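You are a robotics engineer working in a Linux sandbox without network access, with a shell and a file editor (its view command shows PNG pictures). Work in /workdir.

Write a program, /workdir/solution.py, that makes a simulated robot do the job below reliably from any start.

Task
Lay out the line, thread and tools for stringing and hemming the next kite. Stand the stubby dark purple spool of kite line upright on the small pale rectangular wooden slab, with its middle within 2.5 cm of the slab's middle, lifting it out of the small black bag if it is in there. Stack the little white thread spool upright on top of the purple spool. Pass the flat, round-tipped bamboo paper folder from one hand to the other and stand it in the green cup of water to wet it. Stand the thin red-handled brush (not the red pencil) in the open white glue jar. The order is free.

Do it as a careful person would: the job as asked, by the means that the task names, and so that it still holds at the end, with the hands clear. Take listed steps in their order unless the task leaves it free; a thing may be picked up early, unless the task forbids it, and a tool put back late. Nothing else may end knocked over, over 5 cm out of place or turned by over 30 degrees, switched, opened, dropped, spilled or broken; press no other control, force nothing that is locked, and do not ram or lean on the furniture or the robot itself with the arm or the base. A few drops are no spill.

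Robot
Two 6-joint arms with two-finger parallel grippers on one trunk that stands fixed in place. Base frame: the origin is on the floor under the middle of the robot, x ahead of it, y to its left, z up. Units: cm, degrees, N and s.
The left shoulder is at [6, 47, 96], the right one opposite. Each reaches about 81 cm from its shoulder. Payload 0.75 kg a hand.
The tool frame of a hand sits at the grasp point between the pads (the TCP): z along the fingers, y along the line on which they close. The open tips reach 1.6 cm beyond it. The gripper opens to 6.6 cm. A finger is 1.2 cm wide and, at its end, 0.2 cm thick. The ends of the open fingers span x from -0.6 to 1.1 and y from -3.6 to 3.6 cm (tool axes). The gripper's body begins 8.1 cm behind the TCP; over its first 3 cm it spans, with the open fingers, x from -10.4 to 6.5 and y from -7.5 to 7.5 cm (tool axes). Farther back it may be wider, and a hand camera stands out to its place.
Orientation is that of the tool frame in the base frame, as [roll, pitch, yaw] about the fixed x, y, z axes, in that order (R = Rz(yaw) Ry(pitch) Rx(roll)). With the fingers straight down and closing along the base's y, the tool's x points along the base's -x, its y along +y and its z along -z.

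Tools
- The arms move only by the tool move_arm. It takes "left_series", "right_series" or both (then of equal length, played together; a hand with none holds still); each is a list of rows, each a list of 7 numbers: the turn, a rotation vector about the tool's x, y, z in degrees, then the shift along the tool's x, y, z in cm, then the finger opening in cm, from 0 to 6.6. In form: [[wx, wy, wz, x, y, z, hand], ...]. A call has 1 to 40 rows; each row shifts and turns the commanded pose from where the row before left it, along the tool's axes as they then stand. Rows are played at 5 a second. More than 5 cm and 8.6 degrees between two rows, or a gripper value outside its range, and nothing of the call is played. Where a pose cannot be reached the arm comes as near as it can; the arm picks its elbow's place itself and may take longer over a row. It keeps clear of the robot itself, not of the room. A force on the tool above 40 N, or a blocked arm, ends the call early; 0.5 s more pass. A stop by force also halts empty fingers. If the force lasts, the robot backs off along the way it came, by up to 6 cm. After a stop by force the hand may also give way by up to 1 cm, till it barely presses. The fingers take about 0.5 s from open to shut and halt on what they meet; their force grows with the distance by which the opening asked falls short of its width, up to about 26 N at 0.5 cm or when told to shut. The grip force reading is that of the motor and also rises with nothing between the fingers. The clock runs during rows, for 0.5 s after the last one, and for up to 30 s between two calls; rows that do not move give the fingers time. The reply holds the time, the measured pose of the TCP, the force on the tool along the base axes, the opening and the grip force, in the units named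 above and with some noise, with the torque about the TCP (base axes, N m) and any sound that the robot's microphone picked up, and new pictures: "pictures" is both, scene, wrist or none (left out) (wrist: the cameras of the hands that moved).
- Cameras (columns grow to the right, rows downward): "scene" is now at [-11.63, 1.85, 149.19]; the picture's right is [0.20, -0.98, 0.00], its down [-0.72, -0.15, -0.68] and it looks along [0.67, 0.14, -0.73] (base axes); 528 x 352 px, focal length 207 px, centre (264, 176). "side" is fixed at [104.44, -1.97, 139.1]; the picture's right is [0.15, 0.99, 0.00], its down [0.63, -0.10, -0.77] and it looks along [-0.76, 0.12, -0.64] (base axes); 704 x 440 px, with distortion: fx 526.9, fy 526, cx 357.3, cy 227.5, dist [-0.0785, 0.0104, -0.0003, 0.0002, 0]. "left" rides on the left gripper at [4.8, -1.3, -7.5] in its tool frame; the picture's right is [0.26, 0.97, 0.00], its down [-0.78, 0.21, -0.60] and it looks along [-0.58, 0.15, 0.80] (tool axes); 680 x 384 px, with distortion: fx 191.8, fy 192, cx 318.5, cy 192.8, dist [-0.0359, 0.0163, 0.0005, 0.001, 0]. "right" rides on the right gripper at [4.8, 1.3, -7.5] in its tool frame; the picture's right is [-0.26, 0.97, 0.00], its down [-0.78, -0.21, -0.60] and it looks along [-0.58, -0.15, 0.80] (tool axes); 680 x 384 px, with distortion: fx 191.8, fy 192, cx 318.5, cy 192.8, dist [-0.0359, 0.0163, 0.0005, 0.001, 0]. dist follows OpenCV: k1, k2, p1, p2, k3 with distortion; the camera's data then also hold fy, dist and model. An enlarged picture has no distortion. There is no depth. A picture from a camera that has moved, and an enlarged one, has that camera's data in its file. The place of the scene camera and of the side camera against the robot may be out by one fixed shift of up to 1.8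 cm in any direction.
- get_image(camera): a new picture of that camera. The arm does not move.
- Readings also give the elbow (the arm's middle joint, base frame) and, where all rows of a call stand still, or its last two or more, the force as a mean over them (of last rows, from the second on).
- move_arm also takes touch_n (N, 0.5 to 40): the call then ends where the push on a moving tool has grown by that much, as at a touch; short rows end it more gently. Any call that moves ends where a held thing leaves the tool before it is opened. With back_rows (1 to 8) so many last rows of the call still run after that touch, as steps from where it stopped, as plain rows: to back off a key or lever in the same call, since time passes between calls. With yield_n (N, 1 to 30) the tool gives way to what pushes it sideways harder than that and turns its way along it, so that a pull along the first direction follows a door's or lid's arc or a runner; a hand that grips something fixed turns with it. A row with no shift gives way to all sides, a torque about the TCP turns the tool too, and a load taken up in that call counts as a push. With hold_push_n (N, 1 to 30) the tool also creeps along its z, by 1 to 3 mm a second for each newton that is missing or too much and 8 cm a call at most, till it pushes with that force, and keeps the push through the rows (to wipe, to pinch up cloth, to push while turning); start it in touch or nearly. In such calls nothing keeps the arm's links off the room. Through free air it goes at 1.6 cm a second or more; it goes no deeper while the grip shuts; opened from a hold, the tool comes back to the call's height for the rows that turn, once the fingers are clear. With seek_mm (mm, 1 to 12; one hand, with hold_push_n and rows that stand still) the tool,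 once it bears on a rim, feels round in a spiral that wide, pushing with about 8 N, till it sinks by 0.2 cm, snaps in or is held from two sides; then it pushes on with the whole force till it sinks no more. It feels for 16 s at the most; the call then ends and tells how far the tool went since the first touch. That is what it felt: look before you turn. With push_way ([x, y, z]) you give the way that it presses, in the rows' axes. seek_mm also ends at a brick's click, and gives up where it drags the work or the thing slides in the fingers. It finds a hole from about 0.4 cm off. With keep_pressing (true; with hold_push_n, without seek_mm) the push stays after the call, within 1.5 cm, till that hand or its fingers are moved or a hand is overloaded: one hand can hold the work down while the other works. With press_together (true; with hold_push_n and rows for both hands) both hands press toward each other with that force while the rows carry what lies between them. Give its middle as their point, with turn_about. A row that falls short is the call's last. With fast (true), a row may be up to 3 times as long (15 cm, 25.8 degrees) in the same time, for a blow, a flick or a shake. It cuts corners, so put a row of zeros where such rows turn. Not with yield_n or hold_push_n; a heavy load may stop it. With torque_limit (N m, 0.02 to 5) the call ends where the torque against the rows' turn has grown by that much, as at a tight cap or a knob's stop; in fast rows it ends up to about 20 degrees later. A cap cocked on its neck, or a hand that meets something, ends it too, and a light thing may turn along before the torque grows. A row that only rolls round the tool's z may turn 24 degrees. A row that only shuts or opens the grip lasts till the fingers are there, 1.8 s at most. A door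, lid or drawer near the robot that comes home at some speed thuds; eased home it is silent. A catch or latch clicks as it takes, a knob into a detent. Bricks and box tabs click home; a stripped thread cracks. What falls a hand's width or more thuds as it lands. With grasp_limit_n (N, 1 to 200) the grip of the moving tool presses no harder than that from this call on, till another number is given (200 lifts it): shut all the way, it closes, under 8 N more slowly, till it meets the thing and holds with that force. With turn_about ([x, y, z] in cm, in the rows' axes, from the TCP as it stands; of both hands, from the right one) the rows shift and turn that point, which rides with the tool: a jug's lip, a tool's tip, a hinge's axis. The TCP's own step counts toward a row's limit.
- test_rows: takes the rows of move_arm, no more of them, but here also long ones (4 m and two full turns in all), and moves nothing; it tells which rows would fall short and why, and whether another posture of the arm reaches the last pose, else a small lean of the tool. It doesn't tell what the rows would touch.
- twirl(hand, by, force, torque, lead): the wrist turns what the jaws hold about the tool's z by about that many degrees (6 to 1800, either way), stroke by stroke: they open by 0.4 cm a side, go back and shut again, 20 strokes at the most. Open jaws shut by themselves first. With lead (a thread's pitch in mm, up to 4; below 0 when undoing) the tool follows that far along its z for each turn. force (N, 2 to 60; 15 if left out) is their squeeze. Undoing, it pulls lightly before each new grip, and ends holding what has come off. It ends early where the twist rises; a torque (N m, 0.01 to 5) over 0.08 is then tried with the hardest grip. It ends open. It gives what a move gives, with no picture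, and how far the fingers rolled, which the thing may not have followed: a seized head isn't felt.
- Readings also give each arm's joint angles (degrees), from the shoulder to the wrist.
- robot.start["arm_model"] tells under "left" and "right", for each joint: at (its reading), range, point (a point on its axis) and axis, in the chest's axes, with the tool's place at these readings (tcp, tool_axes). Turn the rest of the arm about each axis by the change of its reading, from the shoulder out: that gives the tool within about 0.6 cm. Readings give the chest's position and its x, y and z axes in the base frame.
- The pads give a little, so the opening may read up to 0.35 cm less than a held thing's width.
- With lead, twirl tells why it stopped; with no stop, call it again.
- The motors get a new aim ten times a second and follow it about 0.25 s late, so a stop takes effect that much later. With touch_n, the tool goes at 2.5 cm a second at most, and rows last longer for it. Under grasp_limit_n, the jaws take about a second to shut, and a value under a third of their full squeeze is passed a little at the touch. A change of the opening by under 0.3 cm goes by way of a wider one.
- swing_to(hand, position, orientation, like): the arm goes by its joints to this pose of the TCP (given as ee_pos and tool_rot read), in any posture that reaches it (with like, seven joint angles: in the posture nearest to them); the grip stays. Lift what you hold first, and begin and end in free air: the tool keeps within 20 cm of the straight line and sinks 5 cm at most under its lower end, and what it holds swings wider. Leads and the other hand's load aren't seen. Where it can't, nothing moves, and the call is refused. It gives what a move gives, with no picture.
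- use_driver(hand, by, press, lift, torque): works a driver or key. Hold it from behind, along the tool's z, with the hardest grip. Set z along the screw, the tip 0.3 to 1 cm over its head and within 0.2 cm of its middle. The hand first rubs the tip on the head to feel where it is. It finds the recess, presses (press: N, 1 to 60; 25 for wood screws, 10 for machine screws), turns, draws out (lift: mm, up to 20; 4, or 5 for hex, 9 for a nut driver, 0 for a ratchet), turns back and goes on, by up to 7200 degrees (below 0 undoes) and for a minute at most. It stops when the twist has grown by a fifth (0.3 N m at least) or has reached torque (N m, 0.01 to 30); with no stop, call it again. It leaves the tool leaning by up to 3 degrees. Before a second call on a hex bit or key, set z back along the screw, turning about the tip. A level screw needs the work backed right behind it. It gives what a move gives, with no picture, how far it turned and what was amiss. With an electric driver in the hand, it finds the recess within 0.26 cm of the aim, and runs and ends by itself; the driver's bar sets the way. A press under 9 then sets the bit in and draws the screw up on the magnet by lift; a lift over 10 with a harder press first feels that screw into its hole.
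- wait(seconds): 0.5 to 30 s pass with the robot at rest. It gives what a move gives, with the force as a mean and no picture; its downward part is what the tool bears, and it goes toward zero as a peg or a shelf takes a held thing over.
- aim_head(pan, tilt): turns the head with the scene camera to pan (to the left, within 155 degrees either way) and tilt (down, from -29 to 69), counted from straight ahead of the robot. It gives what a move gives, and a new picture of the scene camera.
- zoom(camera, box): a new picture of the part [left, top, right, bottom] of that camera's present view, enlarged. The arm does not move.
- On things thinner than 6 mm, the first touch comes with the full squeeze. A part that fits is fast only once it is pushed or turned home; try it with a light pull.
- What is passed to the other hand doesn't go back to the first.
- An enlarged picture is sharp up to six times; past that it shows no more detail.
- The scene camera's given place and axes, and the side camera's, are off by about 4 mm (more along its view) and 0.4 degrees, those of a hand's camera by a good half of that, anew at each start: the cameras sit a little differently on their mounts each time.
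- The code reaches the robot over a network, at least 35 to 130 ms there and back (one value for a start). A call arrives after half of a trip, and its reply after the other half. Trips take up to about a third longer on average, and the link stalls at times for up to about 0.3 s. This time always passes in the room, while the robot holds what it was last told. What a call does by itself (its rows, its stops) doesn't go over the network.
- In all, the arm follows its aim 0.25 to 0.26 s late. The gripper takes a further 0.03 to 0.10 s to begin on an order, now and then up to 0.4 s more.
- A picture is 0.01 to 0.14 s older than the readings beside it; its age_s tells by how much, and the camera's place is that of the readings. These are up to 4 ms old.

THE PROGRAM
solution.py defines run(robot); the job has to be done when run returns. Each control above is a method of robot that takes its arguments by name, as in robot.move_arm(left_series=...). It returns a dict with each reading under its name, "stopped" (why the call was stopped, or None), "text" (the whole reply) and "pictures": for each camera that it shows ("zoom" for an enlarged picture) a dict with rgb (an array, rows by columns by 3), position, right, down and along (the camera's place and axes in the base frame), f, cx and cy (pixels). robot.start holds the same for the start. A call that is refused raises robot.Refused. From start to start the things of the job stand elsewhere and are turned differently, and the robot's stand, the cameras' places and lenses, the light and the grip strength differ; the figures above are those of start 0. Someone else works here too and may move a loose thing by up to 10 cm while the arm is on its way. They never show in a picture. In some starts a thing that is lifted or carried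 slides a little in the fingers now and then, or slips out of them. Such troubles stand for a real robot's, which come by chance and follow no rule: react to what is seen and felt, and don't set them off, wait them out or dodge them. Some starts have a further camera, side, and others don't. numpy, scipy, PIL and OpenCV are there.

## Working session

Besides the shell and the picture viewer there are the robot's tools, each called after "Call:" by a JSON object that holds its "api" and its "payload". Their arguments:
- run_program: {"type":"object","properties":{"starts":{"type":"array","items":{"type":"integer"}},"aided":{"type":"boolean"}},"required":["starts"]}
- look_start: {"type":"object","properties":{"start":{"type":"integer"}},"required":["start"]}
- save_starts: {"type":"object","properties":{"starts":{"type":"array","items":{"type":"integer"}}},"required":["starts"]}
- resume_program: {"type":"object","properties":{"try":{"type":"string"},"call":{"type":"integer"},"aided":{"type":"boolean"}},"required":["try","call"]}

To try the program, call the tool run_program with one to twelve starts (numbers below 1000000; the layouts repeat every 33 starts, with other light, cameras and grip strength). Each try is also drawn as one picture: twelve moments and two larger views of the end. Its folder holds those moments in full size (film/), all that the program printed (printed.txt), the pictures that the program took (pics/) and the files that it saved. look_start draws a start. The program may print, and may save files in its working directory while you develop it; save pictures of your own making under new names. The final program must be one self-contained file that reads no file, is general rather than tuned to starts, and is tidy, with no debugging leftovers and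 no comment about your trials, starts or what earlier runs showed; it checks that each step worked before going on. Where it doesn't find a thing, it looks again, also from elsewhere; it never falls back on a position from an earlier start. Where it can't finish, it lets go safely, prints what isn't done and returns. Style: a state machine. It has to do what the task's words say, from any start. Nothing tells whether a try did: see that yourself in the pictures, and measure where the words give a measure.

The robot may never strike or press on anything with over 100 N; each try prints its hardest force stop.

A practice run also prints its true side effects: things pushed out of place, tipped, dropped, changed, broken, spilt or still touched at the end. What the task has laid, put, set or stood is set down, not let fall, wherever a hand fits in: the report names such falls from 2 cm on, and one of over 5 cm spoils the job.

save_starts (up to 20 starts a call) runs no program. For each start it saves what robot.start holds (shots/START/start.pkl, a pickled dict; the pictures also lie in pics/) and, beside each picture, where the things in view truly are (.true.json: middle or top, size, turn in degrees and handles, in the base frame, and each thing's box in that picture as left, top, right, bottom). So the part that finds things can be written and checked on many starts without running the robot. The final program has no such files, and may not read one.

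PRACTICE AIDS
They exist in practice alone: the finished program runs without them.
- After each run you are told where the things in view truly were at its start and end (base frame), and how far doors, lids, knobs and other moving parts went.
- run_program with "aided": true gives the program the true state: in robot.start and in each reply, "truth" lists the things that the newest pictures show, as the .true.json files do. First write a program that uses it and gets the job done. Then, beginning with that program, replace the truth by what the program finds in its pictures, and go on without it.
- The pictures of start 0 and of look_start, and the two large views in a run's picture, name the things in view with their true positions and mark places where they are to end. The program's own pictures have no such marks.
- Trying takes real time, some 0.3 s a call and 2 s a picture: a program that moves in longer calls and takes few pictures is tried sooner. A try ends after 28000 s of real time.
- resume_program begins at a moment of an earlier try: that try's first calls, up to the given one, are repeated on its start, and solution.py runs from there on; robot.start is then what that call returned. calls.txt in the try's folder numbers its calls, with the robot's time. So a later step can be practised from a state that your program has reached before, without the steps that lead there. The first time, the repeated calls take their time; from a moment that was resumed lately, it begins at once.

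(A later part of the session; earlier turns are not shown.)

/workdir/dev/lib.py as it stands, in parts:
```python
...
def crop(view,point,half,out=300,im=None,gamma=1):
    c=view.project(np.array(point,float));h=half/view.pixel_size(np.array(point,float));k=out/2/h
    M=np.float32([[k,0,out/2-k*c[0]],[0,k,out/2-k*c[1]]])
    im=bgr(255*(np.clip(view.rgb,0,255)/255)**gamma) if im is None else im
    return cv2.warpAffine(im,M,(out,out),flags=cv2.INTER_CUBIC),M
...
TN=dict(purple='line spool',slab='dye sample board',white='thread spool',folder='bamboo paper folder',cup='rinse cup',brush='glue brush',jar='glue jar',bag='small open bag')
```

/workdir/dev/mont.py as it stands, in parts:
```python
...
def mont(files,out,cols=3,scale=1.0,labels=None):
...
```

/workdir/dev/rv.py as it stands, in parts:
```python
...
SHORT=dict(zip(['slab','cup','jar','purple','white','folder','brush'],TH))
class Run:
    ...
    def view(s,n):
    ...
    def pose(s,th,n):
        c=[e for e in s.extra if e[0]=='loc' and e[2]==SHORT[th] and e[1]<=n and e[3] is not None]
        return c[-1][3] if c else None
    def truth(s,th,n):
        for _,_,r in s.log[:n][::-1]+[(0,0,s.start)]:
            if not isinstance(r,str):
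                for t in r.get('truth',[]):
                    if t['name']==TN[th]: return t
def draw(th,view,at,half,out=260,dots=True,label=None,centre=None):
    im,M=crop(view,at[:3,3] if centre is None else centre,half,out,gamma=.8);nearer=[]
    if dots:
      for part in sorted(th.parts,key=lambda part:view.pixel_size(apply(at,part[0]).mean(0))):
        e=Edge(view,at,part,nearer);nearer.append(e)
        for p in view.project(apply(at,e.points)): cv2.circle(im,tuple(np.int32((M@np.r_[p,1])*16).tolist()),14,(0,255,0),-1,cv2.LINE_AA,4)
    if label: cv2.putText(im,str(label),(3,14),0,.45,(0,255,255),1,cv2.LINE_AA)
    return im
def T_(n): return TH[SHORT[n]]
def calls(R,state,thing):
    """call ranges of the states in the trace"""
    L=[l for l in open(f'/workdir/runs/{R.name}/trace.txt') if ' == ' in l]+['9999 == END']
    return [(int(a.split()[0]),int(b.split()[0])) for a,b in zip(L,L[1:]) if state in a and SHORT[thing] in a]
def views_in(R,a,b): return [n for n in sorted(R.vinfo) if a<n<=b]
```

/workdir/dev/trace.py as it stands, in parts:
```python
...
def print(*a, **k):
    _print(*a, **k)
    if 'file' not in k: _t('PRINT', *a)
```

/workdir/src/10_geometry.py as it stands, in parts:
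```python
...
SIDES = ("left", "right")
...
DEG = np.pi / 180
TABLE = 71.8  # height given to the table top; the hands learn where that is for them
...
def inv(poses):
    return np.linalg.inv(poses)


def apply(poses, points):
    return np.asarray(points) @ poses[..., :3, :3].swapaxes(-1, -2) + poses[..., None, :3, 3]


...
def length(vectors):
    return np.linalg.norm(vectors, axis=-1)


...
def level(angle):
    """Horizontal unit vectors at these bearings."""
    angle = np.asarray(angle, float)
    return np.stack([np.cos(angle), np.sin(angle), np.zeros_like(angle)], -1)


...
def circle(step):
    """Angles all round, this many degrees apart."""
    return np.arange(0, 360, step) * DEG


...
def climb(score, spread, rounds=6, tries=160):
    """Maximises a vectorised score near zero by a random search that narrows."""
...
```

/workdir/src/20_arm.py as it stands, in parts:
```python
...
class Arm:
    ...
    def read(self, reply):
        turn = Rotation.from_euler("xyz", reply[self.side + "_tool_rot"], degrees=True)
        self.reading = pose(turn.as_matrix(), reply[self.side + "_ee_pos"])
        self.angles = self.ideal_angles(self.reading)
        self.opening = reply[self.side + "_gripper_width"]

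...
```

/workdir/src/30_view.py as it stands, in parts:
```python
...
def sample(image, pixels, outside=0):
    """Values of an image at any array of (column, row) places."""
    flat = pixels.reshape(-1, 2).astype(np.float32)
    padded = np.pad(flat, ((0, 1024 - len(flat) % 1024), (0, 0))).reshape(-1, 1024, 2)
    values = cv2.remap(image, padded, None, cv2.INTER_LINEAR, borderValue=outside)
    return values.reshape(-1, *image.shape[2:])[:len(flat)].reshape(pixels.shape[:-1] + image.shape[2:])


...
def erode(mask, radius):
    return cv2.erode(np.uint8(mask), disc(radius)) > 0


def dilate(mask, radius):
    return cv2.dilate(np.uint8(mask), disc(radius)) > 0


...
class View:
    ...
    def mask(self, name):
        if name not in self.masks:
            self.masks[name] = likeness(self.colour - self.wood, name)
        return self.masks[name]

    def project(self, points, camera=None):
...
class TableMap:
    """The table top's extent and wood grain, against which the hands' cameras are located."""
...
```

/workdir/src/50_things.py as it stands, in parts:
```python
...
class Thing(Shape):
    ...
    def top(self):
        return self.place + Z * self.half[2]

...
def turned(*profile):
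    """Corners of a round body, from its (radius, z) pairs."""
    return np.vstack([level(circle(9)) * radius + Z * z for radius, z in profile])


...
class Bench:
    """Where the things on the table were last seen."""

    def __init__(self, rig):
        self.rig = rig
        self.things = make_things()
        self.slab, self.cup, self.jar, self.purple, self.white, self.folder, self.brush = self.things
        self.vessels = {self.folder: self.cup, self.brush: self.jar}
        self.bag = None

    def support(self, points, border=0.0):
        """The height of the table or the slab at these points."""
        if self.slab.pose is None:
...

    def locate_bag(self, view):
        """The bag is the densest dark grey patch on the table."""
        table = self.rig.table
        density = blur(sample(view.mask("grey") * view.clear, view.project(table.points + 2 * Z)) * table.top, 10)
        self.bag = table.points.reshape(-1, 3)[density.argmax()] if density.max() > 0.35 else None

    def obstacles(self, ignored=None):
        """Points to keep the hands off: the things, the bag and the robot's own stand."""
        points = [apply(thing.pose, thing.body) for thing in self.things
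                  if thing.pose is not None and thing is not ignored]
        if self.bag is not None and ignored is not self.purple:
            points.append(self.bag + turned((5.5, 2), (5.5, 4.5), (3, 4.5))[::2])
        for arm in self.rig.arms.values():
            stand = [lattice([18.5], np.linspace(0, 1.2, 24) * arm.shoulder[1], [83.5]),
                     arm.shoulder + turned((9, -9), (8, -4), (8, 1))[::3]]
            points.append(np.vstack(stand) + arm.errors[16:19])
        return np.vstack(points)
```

```bash
cd /workdir && cat > /tmp/t.py <<'E'
exec(open('/workdir/dev/rv.py').read())
for nm,th,ns in (('008_start113','purple',(71,72,73,74)),('008_start119','brush',(95,96,114,115,116,117,125))):
    R=Run(nm)
    for n in ns:
        r=R.log[n-1][2];t=R.truth(th,n)
        print(n,r.get('clock'),t['centre'],t['yaw'],t['tilt'],[r.get(s+'_ee_pos') for s in SIDES],[r.get(s+'_gripper_force') for s in SIDES])
print(R.log[115][2]['text'])
E
python3 /tmp/t.py; grep -A70 "PLACE brush" runs/008_start103/trace.txt | grep -vE "loc (slab|cup|pur|whi|pap)" | cut -c1-150 | head -50; grep -h refit runs/008_*/trace.txt | awk '{printf "%s ",$3}'
```

```text
71 121.0 [49.8, -12.4, 73.9] 98.0 90 [[39.28, 42.7, 100.25], [49.7, -12.37, 74.35]] [0.1, 22.6]
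72 123.4 [49.6, -12.4, 79.8] 100.0 89 [[39.28, 42.68, 100.27], [49.41, -12.52, 80.2]] [0.0, 22.6]
73 125.8 [53.5, -38.8, 10.5] -119.0 16 [[39.28, 42.69, 100.29], [48.27, -9.75, 81.83]] [0.1, 16.7]
74 126.8 [86.6, -50.7, 2.1] -177.0 90 [[39.27, 42.69, 100.28], [48.23, -9.83, 81.69]] [0.1, 16.7]
95 153.6 [48.4, 3.1, 72.1] 170.0 0 [[52.16, 1.74, 73.84], [41.56, -37.34, 100.77]] [0.1, 0.1]
96 154.8 [48.4, 3.1, 72.2] 169.0 4 [[52.27, 1.75, 73.8], [41.56, -37.35, 100.77]] [4.2, 0.1]
114 192.0 [48.5, 3.0, 72.1] 169.0 3 [[52.09, 1.77, 73.77], [41.54, -37.27, 100.78]] [25.7, 0.0]
115 194.0 [48.0, 3.5, 74.4] 169.0 2 [[51.6, 2.19, 75.95], [41.54, -37.27, 100.78]] [25.4, 0.1]
116 196.7 [49.5, 6.3, 72.1] 166.0 176 [[51.9, 8.97, 82.68], [41.54, -37.27, 100.78]] [2.1, 0.0]
117 197.7 [49.5, 6.3, 72.1] 166.0 176 [[51.93, 8.91, 82.62], [41.54, -37.27, 100.78]] [2.1, 0.1]
125 None [49.5, 6.3, 72.1] 166.0 176 [None, None] [None, None]
clock: 196.7
left_ee_pos: [51.9, 8.97, 82.68]
left_tool_rot: [-154.9, 1.0, 139.2]
left_ft_force: [-24.2, 14.6, 2.0]
left_wrist_torque: [0.13, 0.33, -0.25]
left_gripper_width: 0.0
left_gripper_force: 2.1
left_joint angles: [31.5, 68.5, 0.0, 22.9, 24.9, 91.8, -9.4]
left_elbow: [31.6, 31.31, 101.51]
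right_ee_pos: [41.54, -37.27, 100.78]
right_tool_rot: [-178.7, 20.6, -110.8]
right_ft_force: [-0.1, -0.6, 0.3]
right_wrist_torque: [0.01, -0.03, 0.05]
right_gripper_width: 6.44
right_gripper_force: 0.0
right_joint angles: [5.9, -4.5, 0.0, 107.8, 19.2, 67.1, -69.2]
right_elbow: [9.59, -46.6, 126.4]
left joints allow a turn about the tool's z of: [160.0, -180.0]
chest position: [-0.01, 0.0, 96.0]
chest axes: [[1.0, 0.0001, 0.0], [-0.0001, 1.0, 0.0], [0.0, 0.0, 1.0]]
head pan, tilt: [-0.1, 54.1]
stopped in row 11 (left hand): the held thing left the tool; the commanded pose is now the measured one
 97 == PLACE brush left cpu 44
 98   move left 3 [51.54 16.74 95.85] tilt 88 head -114 err [ 0.15 -0.04 -0.11] slack 27
100   refit 0.51 [ 0.13  0.04  0.17  0.18  3.70 -0.26] w 0.57
100   loc glue jar False 0.06  
100 PRINT Setback: the glue jar is no longer in sight
100 == RECOVER brush left cpu 45
101   grip left 0.57
101 == PLACE brush left cpu 45
102   move left 1 [51.60 16.78 95.77] tilt 84 head -142 err [ 0.07  0.11 -0.79] slack 30
103   learn left [ 0.01 -0.07  0.05 -0.04 -0.08 -0.13] res 0.59 sd 1.40
104   refit 0.46 [ 0.02  0.02 -0.09  0.32  1.50 -0.43] w 0.57
104   loc glue jar False 0.05  
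104 PRINT Setback: the glue jar is no longer in sight
104 == RECOVER brush left cpu 47
105   grip left 0.57
105 == PLACE brush left cpu 47
106   move left 1 [51.78 16.82 95.75] tilt 82 head -149 err [-0.05 -0.07 -0.54] slack 31
107   learn left [-0.00 -0.03  0.02 -0.05 -0.04 -0.04] res 0.57 sd 1.24
108   refit 0.48 [ 0.49 -0.03  0.62 -0.66  9.16 -0.24] w 0.57
108   loc glue jar False 0.09  
108 PRINT Setback: the glue jar is no longer in sight
108 == RECOVER brush left cpu 48
109   grip left 0.57
109 == PLACE brush left cpu 48
110   move left 3 [51.67 16.72 95.46] tilt 73 head -159 err [ 0.01  0.03 -0.14] slack 41
111   learn left [-0.02 -0.03  0.00 -0.01 -0.02 -0.01] res 0.09 sd 0.67
112   refit 0.40 [-0.51  0.07  0.18  0.59  0.49 -0.43] w 0.57
112   loc glue jar True 0.49 [50.60 15.85 76.40] ax[0.00 0.00 1.00] d0.03
113   move left 2 [51.49 16.72 91.61] tilt 73 head -160 err [-0.08 -0.12 -0.08] slack 38
114   learn left [-0.01 -0.04  0.00  0.02  0.01 -0.06] res 0.12 sd 0.48
116   move left 1 [51.28 16.60 85.02] tilt 73 head -160 err [ 0.06 -0.18  0.09] slack 29
117   grip left 2.76
118   move left 1 [44.84 14.82 87.18] tilt 73 head -159 err [-0.09  0.07 -0.04] slack 35
118 == SURVEY brush left cpu 50
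119   move left 1 [ 38.00  42.00 100.00] tilt 20 head -75 err [-0.20  0.12  0.22] slack 52
120   learn left [-0.03  0.01 -0.01  0.03  0.05  0.04] res 0.02 sd 0.12
121   learn right [-0.00  0.01 -0.02 -0.01  0.00  0.01] res 0.04 sd 0.30
125   loc glue jar True 0.73 [51.29 15.75 76.40] ax[0.00 0.00 1.00] d0.70
125   loc brush True 0.76 [45.55 18.65 72.15] ax[0.78 0.63 0.00] d11.20
125   bag [ 56.80 -24.40  71.80]
125 == CHOOSE brush left cpu 66
125   plan brush left 1.65 tilt 24 head -141 hold 7.3
125   plan brush right inf 
125 == PICK brush left cpu 66
126   move left 2 [51.26 23.23 80.61] tilt 24 head -141 err [-0.19  0.10 -0.51] slack 19
127   learn left [0.02 0.08 0.02 0.05 0.08 0.00] res 0.05 sd 0.12
128   loc brush True 0.73 [45.60 18.65 72.15] ax[0.78 0.62 0.00] d0.04
129   move left 1 [51.32 23.21 75.53] tilt 24 head -141 err [ 0.33 -0.05  0.08] slack 14
130   learn left [-0.02 -0.02 -0.02  0.05  0.05 -0.02] res 0.07 sd 0.17
131   loc brush True 0.68 [45.59 18.68 72.15] ax[0.78 0.63 0.00] d0.03
0.79 0.51 0.54 0.76 0.64 0.70 0.76 0.66 0.69 0.66 0.55 0.57 0.56 0.67 0.64 0.51 0.46 0.48 0.40 0.67 0.76 0.75 0.68 0.49 0.59 0.67 0.72 0.73 0.41 0.78 0.74 0.70 0.47 0.55 0.55 0.52 0.48 0.68 0.77 0.81 0.84 0.51 0.62 0.65 0.63 0.53 0.72 0.56 0.62 0.78 0.54 0.54 0.53 0.65 0.62 0.58 0.53 0.72 0.76 0.53 0.53 0.69 0.39 0.89 0.52 0.58 0.49 0.68 0.68 0.67 0.64 0.62 
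```

```bash
cd /workdir && cat > dev/show.py <<'E'
"""show.py run thing half out cols n n n ... : overlay of a thing's believed pose in the views"""
exec(open('/workdir/dev/rv.py').read())
R=Run(sys.argv[1]);th=sys.argv[2];ims=[]
for a in sys.argv[6:]:
    ns=views_in(R,int(a.split('-')[0])-1,int(a.split('-')[-1]))
    for n in ns:
        ims.append(draw(T_(th),R.view(n),R.pose(th,n+1),float(sys.argv[3]),int(sys.argv[4]),True,n))
        t=R.truth(th,n);print(n,R.pose(th,n+1)[:3,3],R.pose(th,n+1)[:3,2],t['centre'],t['yaw'],t['tilt'])
print('frame offset',R.pose('slab',16)[:3,3]-R.truth('slab',16)['centre'])
mont(ims,'/tmp/a.png',int(sys.argv[5]))
E
python3 dev/show.py 008_start103 brush 14 380 4 99-100 111-115; grep -B12 -m1 "PLACE brush" runs/008_start103/trace.txt
```

```text
99 [ 52.47  16.68  92.04] [ 0.10  0.09  0.99] [52.4, 18.3, 92.1] -149.0 79
100 [ 52.47  16.68  92.04] [ 0.10  0.09  0.99] [52.4, 18.4, 92.0] -150.0 79
111 [ 52.15  16.63  91.36] [ 0.16  0.10  0.98] [51.5, 18.3, 91.5] -161.0 65
112 [ 52.15  16.63  91.36] [ 0.16  0.10  0.98] [51.5, 18.3, 91.5] -161.0 65
114 [ 52.15  16.63  91.36] [ 0.16  0.10  0.98] [51.1, 18.2, 87.8] -163.0 63
115 [ 52.15  16.63  91.36] [ 0.16  0.10  0.98] [51.0, 18.2, 87.7] -163.0 63
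frame offset [-0.02 -1.72  0.05]
 88   plan brush left 2.08 tilt 8 head 176 hold 3.5
 88   plan brush right inf 
 88 == PICK brush left cpu 43
 89   move left 1 [45.11  4.92 80.42] tilt 8 head 176 err [-0.18 -0.01 -0.15] slack 21
 90   learn left [-0.01 -0.01 -0.18  0.06  0.22  0.01] res 0.07 sd 0.11
 91   loc brush True 0.84 [41.53  5.20 72.15] ax[ 1.00 -0.07  0.00] d0.07
 92   move left 1 [45.04  4.96 75.31] tilt 8 head 176 err [-0.15 -0.03 -0.07] slack 17
 93   learn left [ 0.01 -0.04 -0.04 -0.03  0.07  0.00] res 0.09 sd 0.13
 94   loc brush True 0.82 [41.48  5.18 72.15] ax[ 1.00 -0.07  0.00] d0.05
 95   move left 2 [44.99  4.94 73.42] tilt 8 head 176 err [-0.02  0.06 -0.01] slack 15
 96   grip left 0.57
 97   move left 1 [45.13  4.92 77.30] tilt 8 head 176 err [-0.31  0.22 -1.39] slack 17
 97 == PLACE brush left cpu 44
```

View /tmp/a.png

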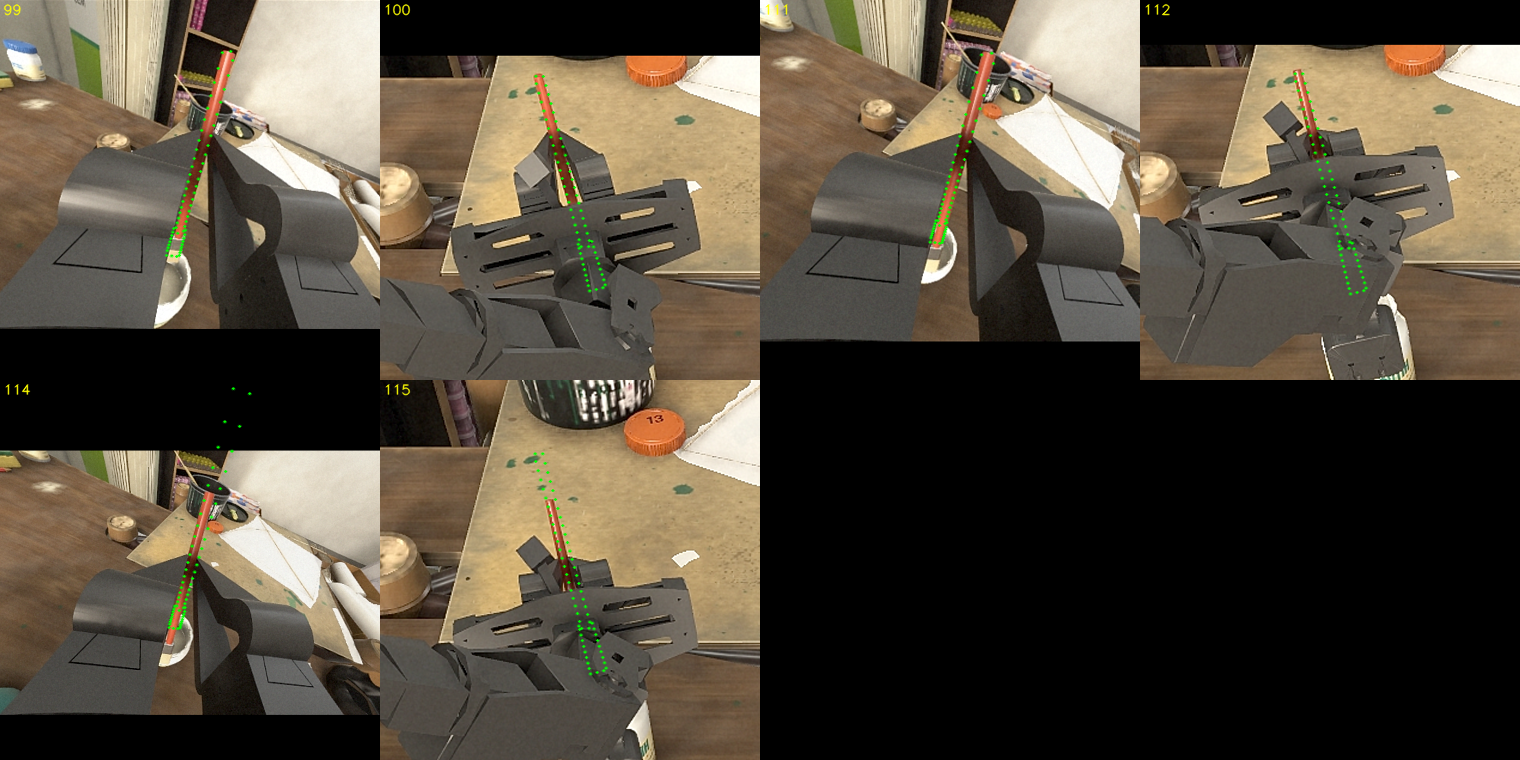

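```bash
cd /workdir && cat > dev/slide.py <<'E'
exec(open('/workdir/dev/rv.py').read())
def axis(t,stick):
    y,ti=t['yaw']*DEG,t['tilt']*DEG
    if stick:
        h=(t['foot_top_z'][1]-t['foot_top_z'][0]);return ti
for d in sorted(glob.glob(f'/workdir/runs/{sys.argv[1]}')):
    R=Run(d.split('/')[-1]);o={}
    for n,(name,k,r) in enumerate(R.log,1):
        if isinstance(r,str) or name!='move_arm': continue
        for side in SIDES:
            if side+'_series' in k and r[side+'_gripper_force']>10 and r[side+'_gripper_width']>.2:
                P=pose(Rotation.from_euler('xyz',r[side+'_tool_rot'],degrees=True).as_matrix(),r[side+'_ee_pos'])
                w=r[side+'_gripper_width']
                c=[t for t in r.get('truth',[]) if t['name'] in [TN[x] for x in ('purple','white','folder','brush')] and length(t['centre']-P[:3,3])<8]
                if c:
                    t=min(c,key=lambda t:length(t['centre']-P[:3,3]));l=apply(inv(P),[t['centre']])[0]
                    o.setdefault((t['name'][:6],side[0]),[]).append('%d(%.1f %.1f%s)'%(n,l[0],l[2],' t%d'%t['tilt'] if 'spool' in t['name'] else ''))
    print(R.name[-3:],' | '.join(f'{k[0]} {k[1]} '+' '.join(v) for k,v in o.items()))
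E
python3 dev/slide.py '00[78]*'
```

```text
100 bamboo r 32(4.2 1.2) 33(4.2 1.2) 36(4.3 1.3) | bamboo l 44(-0.4 5.5) 48(0.7 6.2) 51(0.7 6.2) 54(0.7 6.1) | line s r 71(0.4 1.7 t0) 72(0.4 1.7 t0) 73(0.3 1.7 t0) 76(0.3 1.7 t1) 79(0.4 1.7 t1) | glue b l 96(-3.9 2.5) 97(-3.9 2.5) 98(-3.6 2.7) 99(-3.2 2.9) 102(-3.2 2.9) 105(-3.1 2.9) | thread r 134(0.1 0.6 t0) 135(0.1 0.6 t0) 136(0.2 0.6 t1) 139(0.2 0.6 t1) 142(0.2 0.6 t1)
t99 bamboo r 32(-1.6 1.5) 33(-1.5 1.6) 36(-1.6 1.1) | bamboo l 44(-0.2 5.2) 48(0.7 5.4) 51(0.7 5.4) 54(0.6 5.4) | line s r 71(-0.7 2.4 t0) 72(-0.7 2.4 t1) 73(-0.5 2.1 t12) 74(-0.5 2.0 t0) 77(-0.5 2.0 t4) 80(-0.5 2.0 t2) | thread l 133(-0.2 0.5 t0) 134(-0.1 0.5 t1) 135(0.0 0.8 t15) 136(-0.1 0.9 t0) 139(-0.1 0.8 t2) 142(-0.1 0.8 t1)
101 bamboo r 32(3.3 1.3) 33(3.2 1.2) 36(2.6 1.2) | bamboo l 44(0.2 5.6) 48(0.1 5.8) 51(0.1 5.8) 54(0.2 5.8) | line s r 71(-0.2 1.8 t0) 72(-0.2 1.8 t1) 73(0.0 1.7 t0) 76(-0.0 1.7 t1) 79(0.0 1.8 t2) | glue b l 96(-3.3 2.7) 97(-3.2 2.6) 98(-3.0 2.5) 101(-3.0 2.5) 104(-3.0 2.5) | thread r 121(0.6 0.6 t1) 122(0.6 0.6 t0) 123(0.1 0.7 t0) 126(0.0 0.7 t1) 129(0.0 0.8 t1)
103 bamboo r 32(2.1 1.4) 33(2.1 1.4) 36(1.3 1.5) | bamboo l 44(0.6 5.6) 48(0.1 5.5) 51(0.1 5.4) 54(0.3 5.4) | line s r 71(0.4 1.7 t0) 72(0.3 1.7 t1) 73(0.3 1.9 t0) 76(0.4 1.9 t1) 79(0.3 1.9 t1) | glue b l 96(-3.7 0.9) 97(-3.7 0.8) 98(-3.5 0.3) 101(-3.5 0.3) 102(-3.6 0.3) 105(-3.5 0.3) 106(-3.6 0.4) 109(-3.6 0.4) 110(-3.6 0.4) 113(-3.6 0.3) 116(-2.5 -2.1) 134(-6.2 5.1) | thread r 159(0.6 1.3 t0) 160(0.7 1.4 t0) 161(0.7 1.3 t0) 164(0.8 1.2 t1) 167(0.8 1.2 t1)
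106 bamboo r 32(3.8 0.9) 33(4.0 0.9) 36(3.9 1.7) 37(4.0 1.6) | bamboo l 45(1.2 5.9) 49(0.2 5.4) 52(0.3 5.5) 55(0.4 5.5) | line s r 72(-1.1 1.9 t0) 73(-1.0 1.9 t1) 74(-1.2 2.3 t0) 77(-1.2 2.3 t1) 80(-1.3 2.3 t1) | thread r 122(-0.3 0.7 t1) 123(-0.3 0.8 t2) 124(0.0 1.0 t1) 127(-0.0 1.0 t2) 130(0.0 1.0 t1)
109 bamboo r 32(3.8 0.9) 33(3.8 0.9) 36(3.2 0.2) 37(3.3 0.2) | bamboo l 46(0.5 5.6) 50(-0.1 6.3) 53(-0.0 6.3) 56(-0.1 6.2) | line s r 82(-0.2 1.8 t1) 83(-0.1 1.8 t1) 84(0.5 2.0 t0) 87(0.4 1.9 t1) 90(0.4 1.9 t3) | glue b l 117(6.3 4.9) 118(6.3 4.9) | thread r 151(0.1 0.4 t0) 152(0.1 0.5 t0) 153(-0.4 0.6 t0) 156(-0.5 0.7 t1) 159(-0.5 0.6 t1)
111 bamboo r 32(3.6 1.4) 33(3.6 1.7) 36(3.8 1.4) | bamboo l 44(0.8 6.1) 48(0.8 5.9) 51(0.7 5.9) 54(0.7 5.9) | line s r 71(0.3 0.6 t0) 72(0.3 0.5 t1) 73(0.9 0.5 t4) 74(0.8 0.6 t1) 77(0.8 0.6 t1) 80(0.8 0.6 t3) | glue b l 97(-5.3 3.4) 98(-5.3 3.3) 99(-5.3 3.7) 100(-5.8 3.6) 103(-5.8 3.6) 106(-5.6 3.7) | thread r 123(0.7 0.8 t0) 124(0.6 0.7 t1) 125(0.2 0.7 t0) 128(0.1 0.8 t0) 131(0.1 0.7 t1)
112 bamboo r 32(3.5 1.2) 33(3.6 1.3) 36(3.7 1.3) | bamboo l 44(-1.3 4.6) 48(0.7 6.1) 51(0.6 6.2) 54(0.3 6.1) | line s r 71(0.8 2.0 t0) 72(0.7 2.0 t0) 73(0.7 2.0 t0) 76(0.7 2.0 t0) 79(0.7 2.0 t0) | thread l 96(-0.2 1.5 t1) 97(0.1 1.5 t1) 98(1.3 0.7 t1) 101(1.3 0.8 t1) 104(1.3 0.8 t3) | glue b l 121(-3.6 4.2) 122(-3.1 4.4) 123(-2.8 4.3) 124(-2.8 4.3) 141(-3.3 3.4) 142(-3.5 3.4) 143(-2.5 3.4) 146(-2.5 3.4) 149(-2.6 3.4)
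113 bamboo r 32(3.4 1.3) 33(3.4 1.3) 36(2.6 0.9) | bamboo l 44(0.4 5.6) 48(0.4 6.0) 51(0.3 6.0) 54(0.4 6.0) | line s r 71(-0.2 0.4 t90) 72(-0.0 0.4 t89) | glue b l 102(-4.9 5.2) 103(-5.0 5.1) 104(-5.5 5.3) 107(-5.5 5.4) 110(-5.6 5.3)
119 bamboo r 32(3.2 1.7) 33(3.1 1.8) 36(3.3 1.8) | bamboo l 44(-0.1 5.4) 48(0.5 5.6) 51(0.5 5.6) 54(0.5 5.6) | line s r 71(0.0 1.9 t0) 72(-0.0 1.8 t1) 73(0.2 1.8 t0) 76(0.2 1.8 t1) 79(0.2 1.8 t0) | glue b l 114(4.1 -0.1) 115(4.1 -0.1) | thread r 167(-0.2 0.5 t0) 168(-0.2 0.5 t1) 169(-0.0 0.6 t1) 172(-0.0 0.6 t1) 175(-0.0 0.6 t1)
```

```bash
cd /workdir && python3 - <<'E'
p='src/50_things.py';s=open(p).read()
a=s.index("    def locate_bag(");b=s.index("    def obstacles(")
s=s[:a]+'''    def outline_bag(self, views):
        """Finds the bag's outline: that of the largest patch over the table that is grey in all views."""
        table, shown, ruled_out = self.rig.table, False, False
        for view in views:
            pixels = view.project(table.points + 2.5 * Z)
            clear = sample(view.clear, pixels) > 0.5
            grey = erode(dilate(erode((sample(view.mask("grey"), pixels) > 0.5) & clear, 1), 8), 7)
            shown, ruled_out = shown | grey, ruled_out | clear & ~ndimage.binary_fill_holes(grey | ~clear)
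        patches = ndimage.label(dilate(erode(shown & ~ruled_out & dilate(table.top, 5), 3), 3))[0]
        sizes = np.bincount(patches[patches > 0], minlength=2)
        if sizes.max() > 100:
            self.bag = cv2.convexHull(np.float32(table.points[patches == sizes.argmax()][:, :2]))[:, 0]

'''+s[b:]
open(p,'w').write(s)
E
cat >> dev/rv.py <<'E'
def bench_of(R,n):
    class Rg: pass
    rg=Rg();v=R.view(7);v.pose=R.view(15).pose;rg.table=TableMap(v);rg.arms={}
    B=Bench(rg)
    for k,th in zip(SHORT,B.things): th.pose=R.pose(k,n);th.seen=th.pose is not None
    return B
E
cat > /tmp/t.py <<'E'
exec(open('/workdir/dev/rv.py').read())
ims=[]
for nm in sys.argv[1:]:
    R=Run(nm);a,b=calls(R,'PICK','purple')[-1];ns=views_in(R,a,b);B=bench_of(R,a)
    im,M=crop(R.view(ns[0]),B.purple.place,11,300,gamma=.7)
    for V,col in (((15,10,11),(0,0,255)),((15,22,24),(255,100,0)),(ns[:2],(0,255,0))):
        B.bag=None;B.outline_bag([R.view(n) for n in V])
        if B.bag is None: print(nm,V,'none');continue
        p=R.view(ns[0]).project(np.c_[B.bag,np.full(len(B.bag),TABLE+2.5)])
        cv2.polylines(im,[np.int32(np.c_[p,np.ones(len(p))]@M.T)],True,col,1,cv2.LINE_AA)
    ims.append(im)
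mont(ims,'/tmp/a.png',5,labels=sys.argv[1:])
E
python3 /tmp/t.py 008_start101 008_start106 008_start109 008_start119 007_start99 007_start100 008_start103 008_start111 008_start112 008_start113
```

```text
Traceback (most recent call last):
  File "/tmp/t.py", line 7, in <module>
    B.bag=None;B.outline_bag([R.view(n) for n in V])
               ~~~~~~~~~~~~~^^^^^^^^^^^^^^^^^^^^^^^^
  File "/workdir/src/50_things.py", line 266, in outline_bag
    self.bag = cv2.convexHull(np.float32(table.points[patches == sizes.argmax()][:, :2]))[:, 0]
               ~~~~~~~~~~~~~~^^^^^^^^^^^^^^^^^^^^^^^^^^^^^^^^^^^^^^^^^^^^^^^^^^^^^^^^^^^^
cv2.error: OpenCV(4.12.0) /io/opencv/modules/imgproc/src/convhull.cpp:143: error: (-215:Assertion failed) total >= 0 && (depth == CV_32F || depth == CV_32S) in function 'convexHull'
```

View /tmp/a.png

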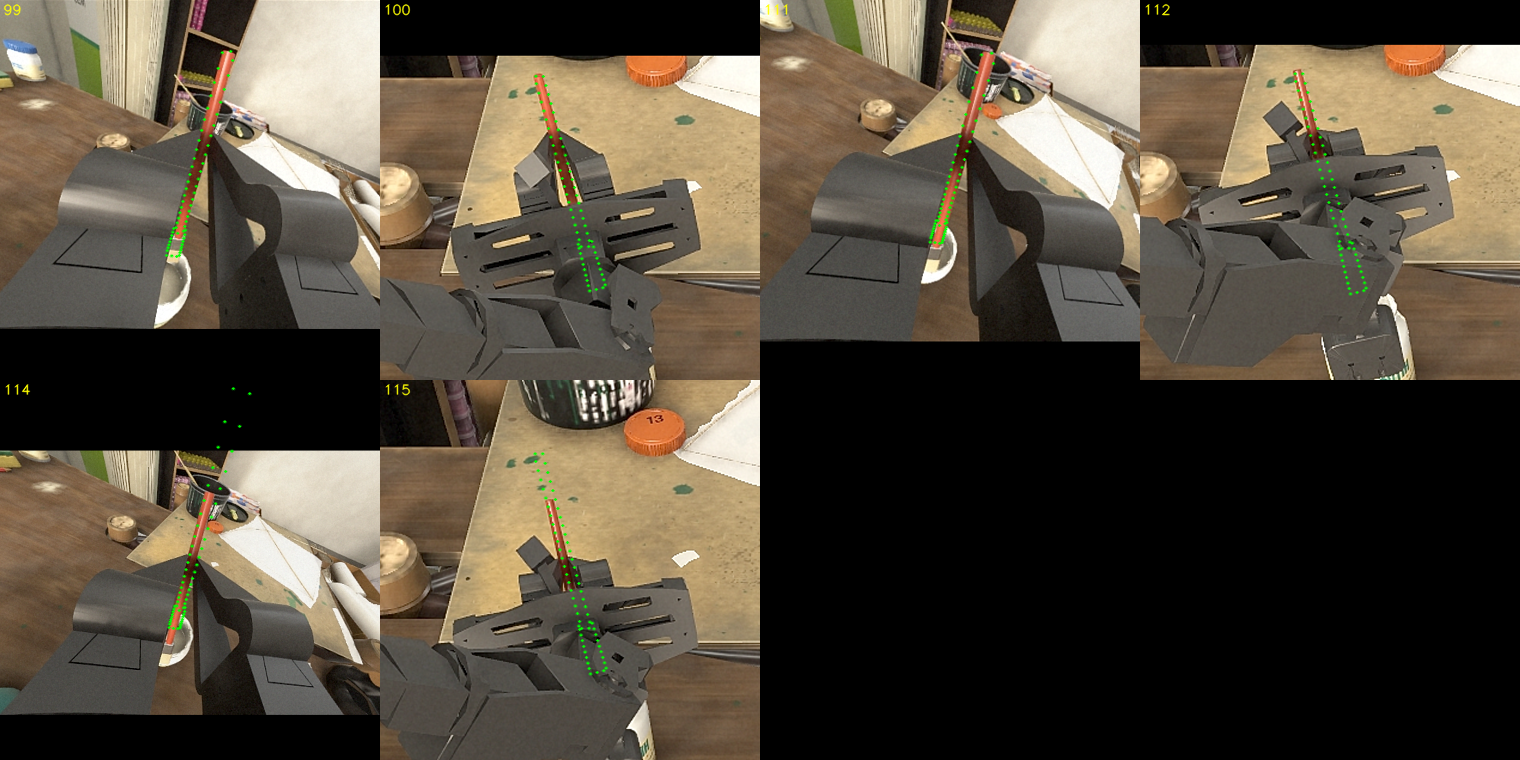

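```bash
cd /workdir && python3 - <<'E'
p='src/50_things.py';s=open(p).read()
s=s.replace("self.bag = cv2.convexHull(np.float32(table.points[patches == sizes.argmax()][:, :2]))[:, 0]","self.bag = cv2.convexHull(table.points[patches == sizes.argmax(), :2])[:, 0]")
open(p,'w').write(s)
E
rm /tmp/a.png; python3 /tmp/t.py 008_start101 008_start106 008_start109 008_start119 007_start99 007_start100 008_start103 008_start111 008_start112 008_start113
```

```text
(no output)
```

View /tmp/a.png

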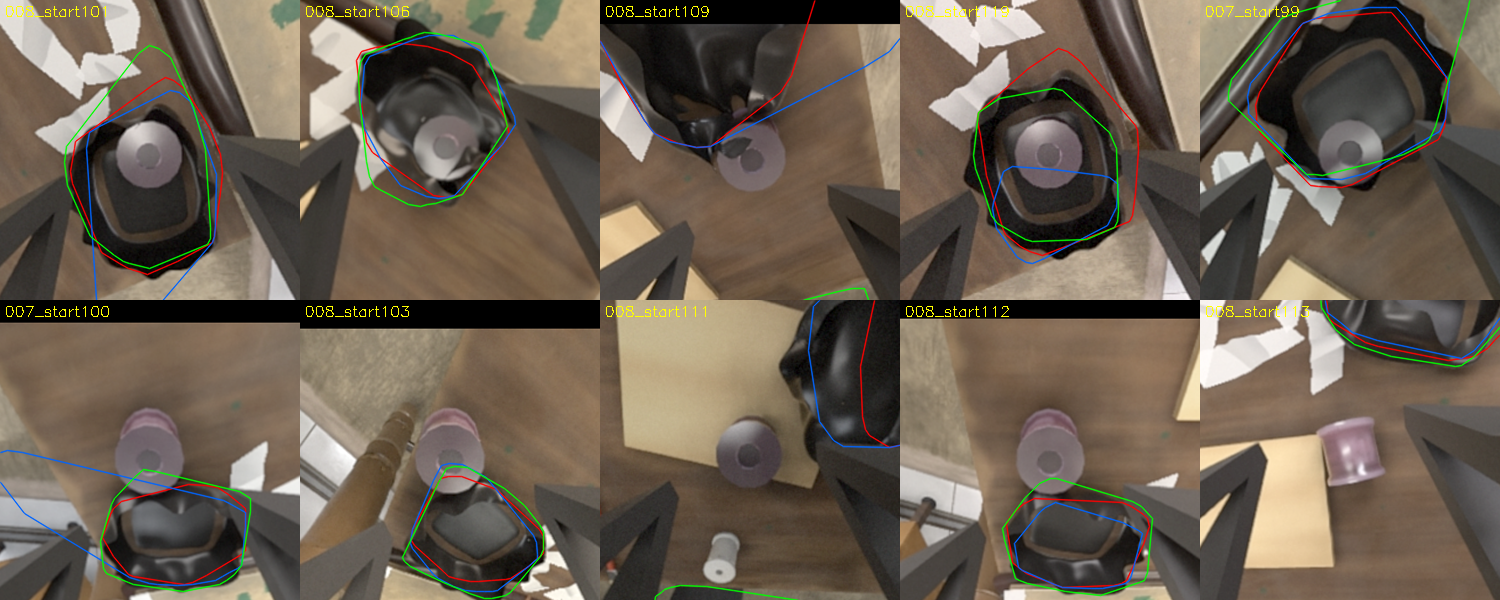

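```bash
cd /workdir && python3 - <<'E'
p='src/50_things.py';s=open(p).read()
a=s.index("    def outline_bag(");b=s.index("    def obstacles(")
s=s[:a]+'''    def locate_bag(self, views):
        """Finds the bag's middle: that of the ring which is darkest within and lightest without."""
        rings = [turned(*[(self.BAG_RADIUS + side * step, 2.5) for step in (0.3, 0.8, 1.3)]) for side in (-1, 1)]

        def contrast(middles):
            total, shown = 0, 0.5
            for view in views:
                inner, outer = [view.project(middles[:, None] + ring) for ring in rings]
                dark, clear = view.mask("grey") + view.mask("black"), sample(view.clear, inner) * sample(view.clear, outer)
                total = total + ((sample(dark, inner) - 0.8 * sample(dark, outer)) * clear).mean(1)
                shown = shown + clear.mean(1)
            return total / shown

        table = self.rig.table
        middles = table.points[::3, ::3][table.top[::3, ::3]]
        rough = middles[contrast(middles).argmax()]
        best = rough + climb(lambda steps: contrast(rough + steps), [0.6, 0.6, 0], rounds=3, tries=60)
        self.bag_score = contrast(best[None])[0]
        if contrast(best[None])[0] > 0.2:
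            self.bag = best

'''+s[b:]
s=s.replace('''    """Where the things on the table were last seen."""
''','''    """Where the things on the table were last seen."""

    BAG_RADIUS = 5.3
''')
open(p,'w').write(s)
s=open('/tmp/t.py').read()
s=s.replace("B.outline_bag(","B.locate_bag(").replace("np.c_[B.bag,np.full(len(B.bag),TABLE+2.5)])","B.bag+turned((5.3,2.5)));print(nm[-3:],'%.2f'%B.bag_score,(B.bag-B.purple.place-R.truth('bag',ns[1])['centre']+R.truth('purple',ns[1])['centre'])[:2],end='\\n' if col[1]==255 else ' ')")
open('/tmp/t.py','w').write(s)
E
rm /tmp/a.png; python3 /tmp/t.py 008_start101 008_start106 008_start109 008_start119 007_start99 007_start100 008_start103 008_start111 008_start112 008_start113
```

```text
101 0.60 [ 1.26  1.81] 101 0.59 [ 1.12  1.36] 101 0.69 [-0.50 -1.37]
106 0.78 [-0.05 -0.08] 106 0.81 [ 0.09  0.26] 106 0.80 [ 0.21  0.47]
109 0.87 [ 0.75 -0.48] 109 0.85 [ 0.31 -0.54] 109 0.72 [-0.42  0.15]
119 0.60 [ 0.22  1.75] 119 0.64 [ 0.62  1.29] 119 0.60 [-0.31  0.97]
t99 0.72 [-0.61 -1.02] t99 0.67 [-0.21  1.13] t99 0.76 [-0.38 -1.25]
100 0.71 [ 0.65  1.16] 100 0.80 [ 0.57  1.33] 100 0.60 [-0.39 -0.76]
103 0.70 [ 0.40  0.99] 103 0.82 [ 0.70  1.40] 103 0.71 [ 1.53  1.90]
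111 0.80 [ 0.18 -1.29] 111 0.94 [ 0.86 -0.86] 111 0.67 [-0.08 -1.53]
112 0.70 [ 0.52  1.47] 112 0.75 [ 0.52  1.47] 112 0.71 [-0.13  1.26]
113 0.80 [-0.63 -1.51] 113 0.72 [ 1.23  1.22] 113 0.61 [ 0.14  1.12]
```

```bash
cd /workdir && python3 - <<'E'
p='src/50_things.py';s=open(p).read()
a=s.index("    def locate_bag(");b=s.index("    def obstacles(")
s=s[:a]+'''    def locate_bag(self, views):
        """Finds the bag's rim, as the oval that is darkest within and lightest without."""
        ring, table = level(circle(10)), self.rig.table
        darks = [view.mask("grey") + view.mask("black") for view in views]

        def rims(ovals):
            x, y, *widths = ovals.T
            radii = 5.3 + np.transpose(widths) @ [ring[:, 0] ** 2, ring[:, 1] ** 2, ring[:, 0] * ring[:, 1]]
            return np.c_[x, y, 0 * x + TABLE + 2.5][:, None] + radii[..., None] * ring

        def contrast(ovals):
            bands, total, shown = np.multiply.outer(np.outer([-1, 1], [0.3, 0.8, 1.3]), ring[None]) + rims(ovals), 0, 0.5
            for view, dark in zip(views, darks):
                (inner, outer), clear = sample(dark, view.project(bands)), sample(view.clear, view.project(bands)).min(0)
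                total, shown = total + ((inner - 0.8 * outer) * clear).mean((0, 2)), shown + clear.mean((0, 2))
            return total / shown - 0.015 * (ovals[:, 2:] ** 2).sum(1)

        ovals = np.pad(table.points[::3, ::3, :2][table.top[::3, ::3]], ((0, 0), (0, 3)))
        rough = ovals[contrast(ovals).argmax()]
        best = rough + climb(lambda steps: contrast(rough + steps), [0.8] * 5, rounds=5)[None]
        self.bag_score = contrast(best)[0]
        if contrast(best)[0] > 0.3:
            self.bag = rims(best)[0]

'''+s[b:]
s=s.replace('''
    BAG_RADIUS = 5.3
''','')
open(p,'w').write(s)
s=open('/tmp/t.py').read()
s=s.replace("B.bag+turned((5.3,2.5))","B.bag").replace("(B.bag-B.purple","(B.bag.mean(0)-B.purple")
open('/tmp/t.py','w').write(s)
E
rm /tmp/a.png; time python3 /tmp/t.py 008_start101 008_start106 008_start109 008_start119 007_start99 007_start100 008_start103 008_start111 008_start112 008_start113
```

```text
101 0.81 [ 0.37 -0.11] 101 0.72 [ 1.26  1.47] 101 0.92 [-0.95 -2.51]
106 0.85 [ 0.04 -0.14] 106 0.99 [ 0.47  0.30] 106 0.95 [ 0.28  0.59]
109 0.89 [ 0.68 -0.08] 109 1.02 [-0.01 -0.14] 109 0.89 [-0.54  0.32]
119 0.83 [ 0.23 -0.01] 119 0.83 [ 1.26  1.66] 119 0.76 [ 0.38  1.75]
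t99 0.87 [ 0.01 -0.06] t99 0.80 [ 0.78  1.84] t99 0.83 [-0.09 -1.49]
100 0.95 [ 0.23 -0.09] 100 0.99 [ 0.75  1.41] 100 0.87 [ 0.80  0.03]
103 0.96 [ 0.16 -0.17] 103 0.93 [ 1.19  1.29] 103 1.00 [ 0.19  0.16]
111 0.87 [ 0.42 -0.88] 111 0.98 [ 0.49 -0.98] 111 0.67 [-1.15 -1.12]
112 0.89 [ 0.09 -0.18] 112 0.88 [ 0.49  1.35] 112 0.94 [ 0.58  0.02]
113 0.95 [-0.33  0.03] 113 0.98 [-0.31 -0.14] 113 0.80 [-0.67  0.37]
real	0m9.849s
user	0m15.271s
sys	0m0.916s
```

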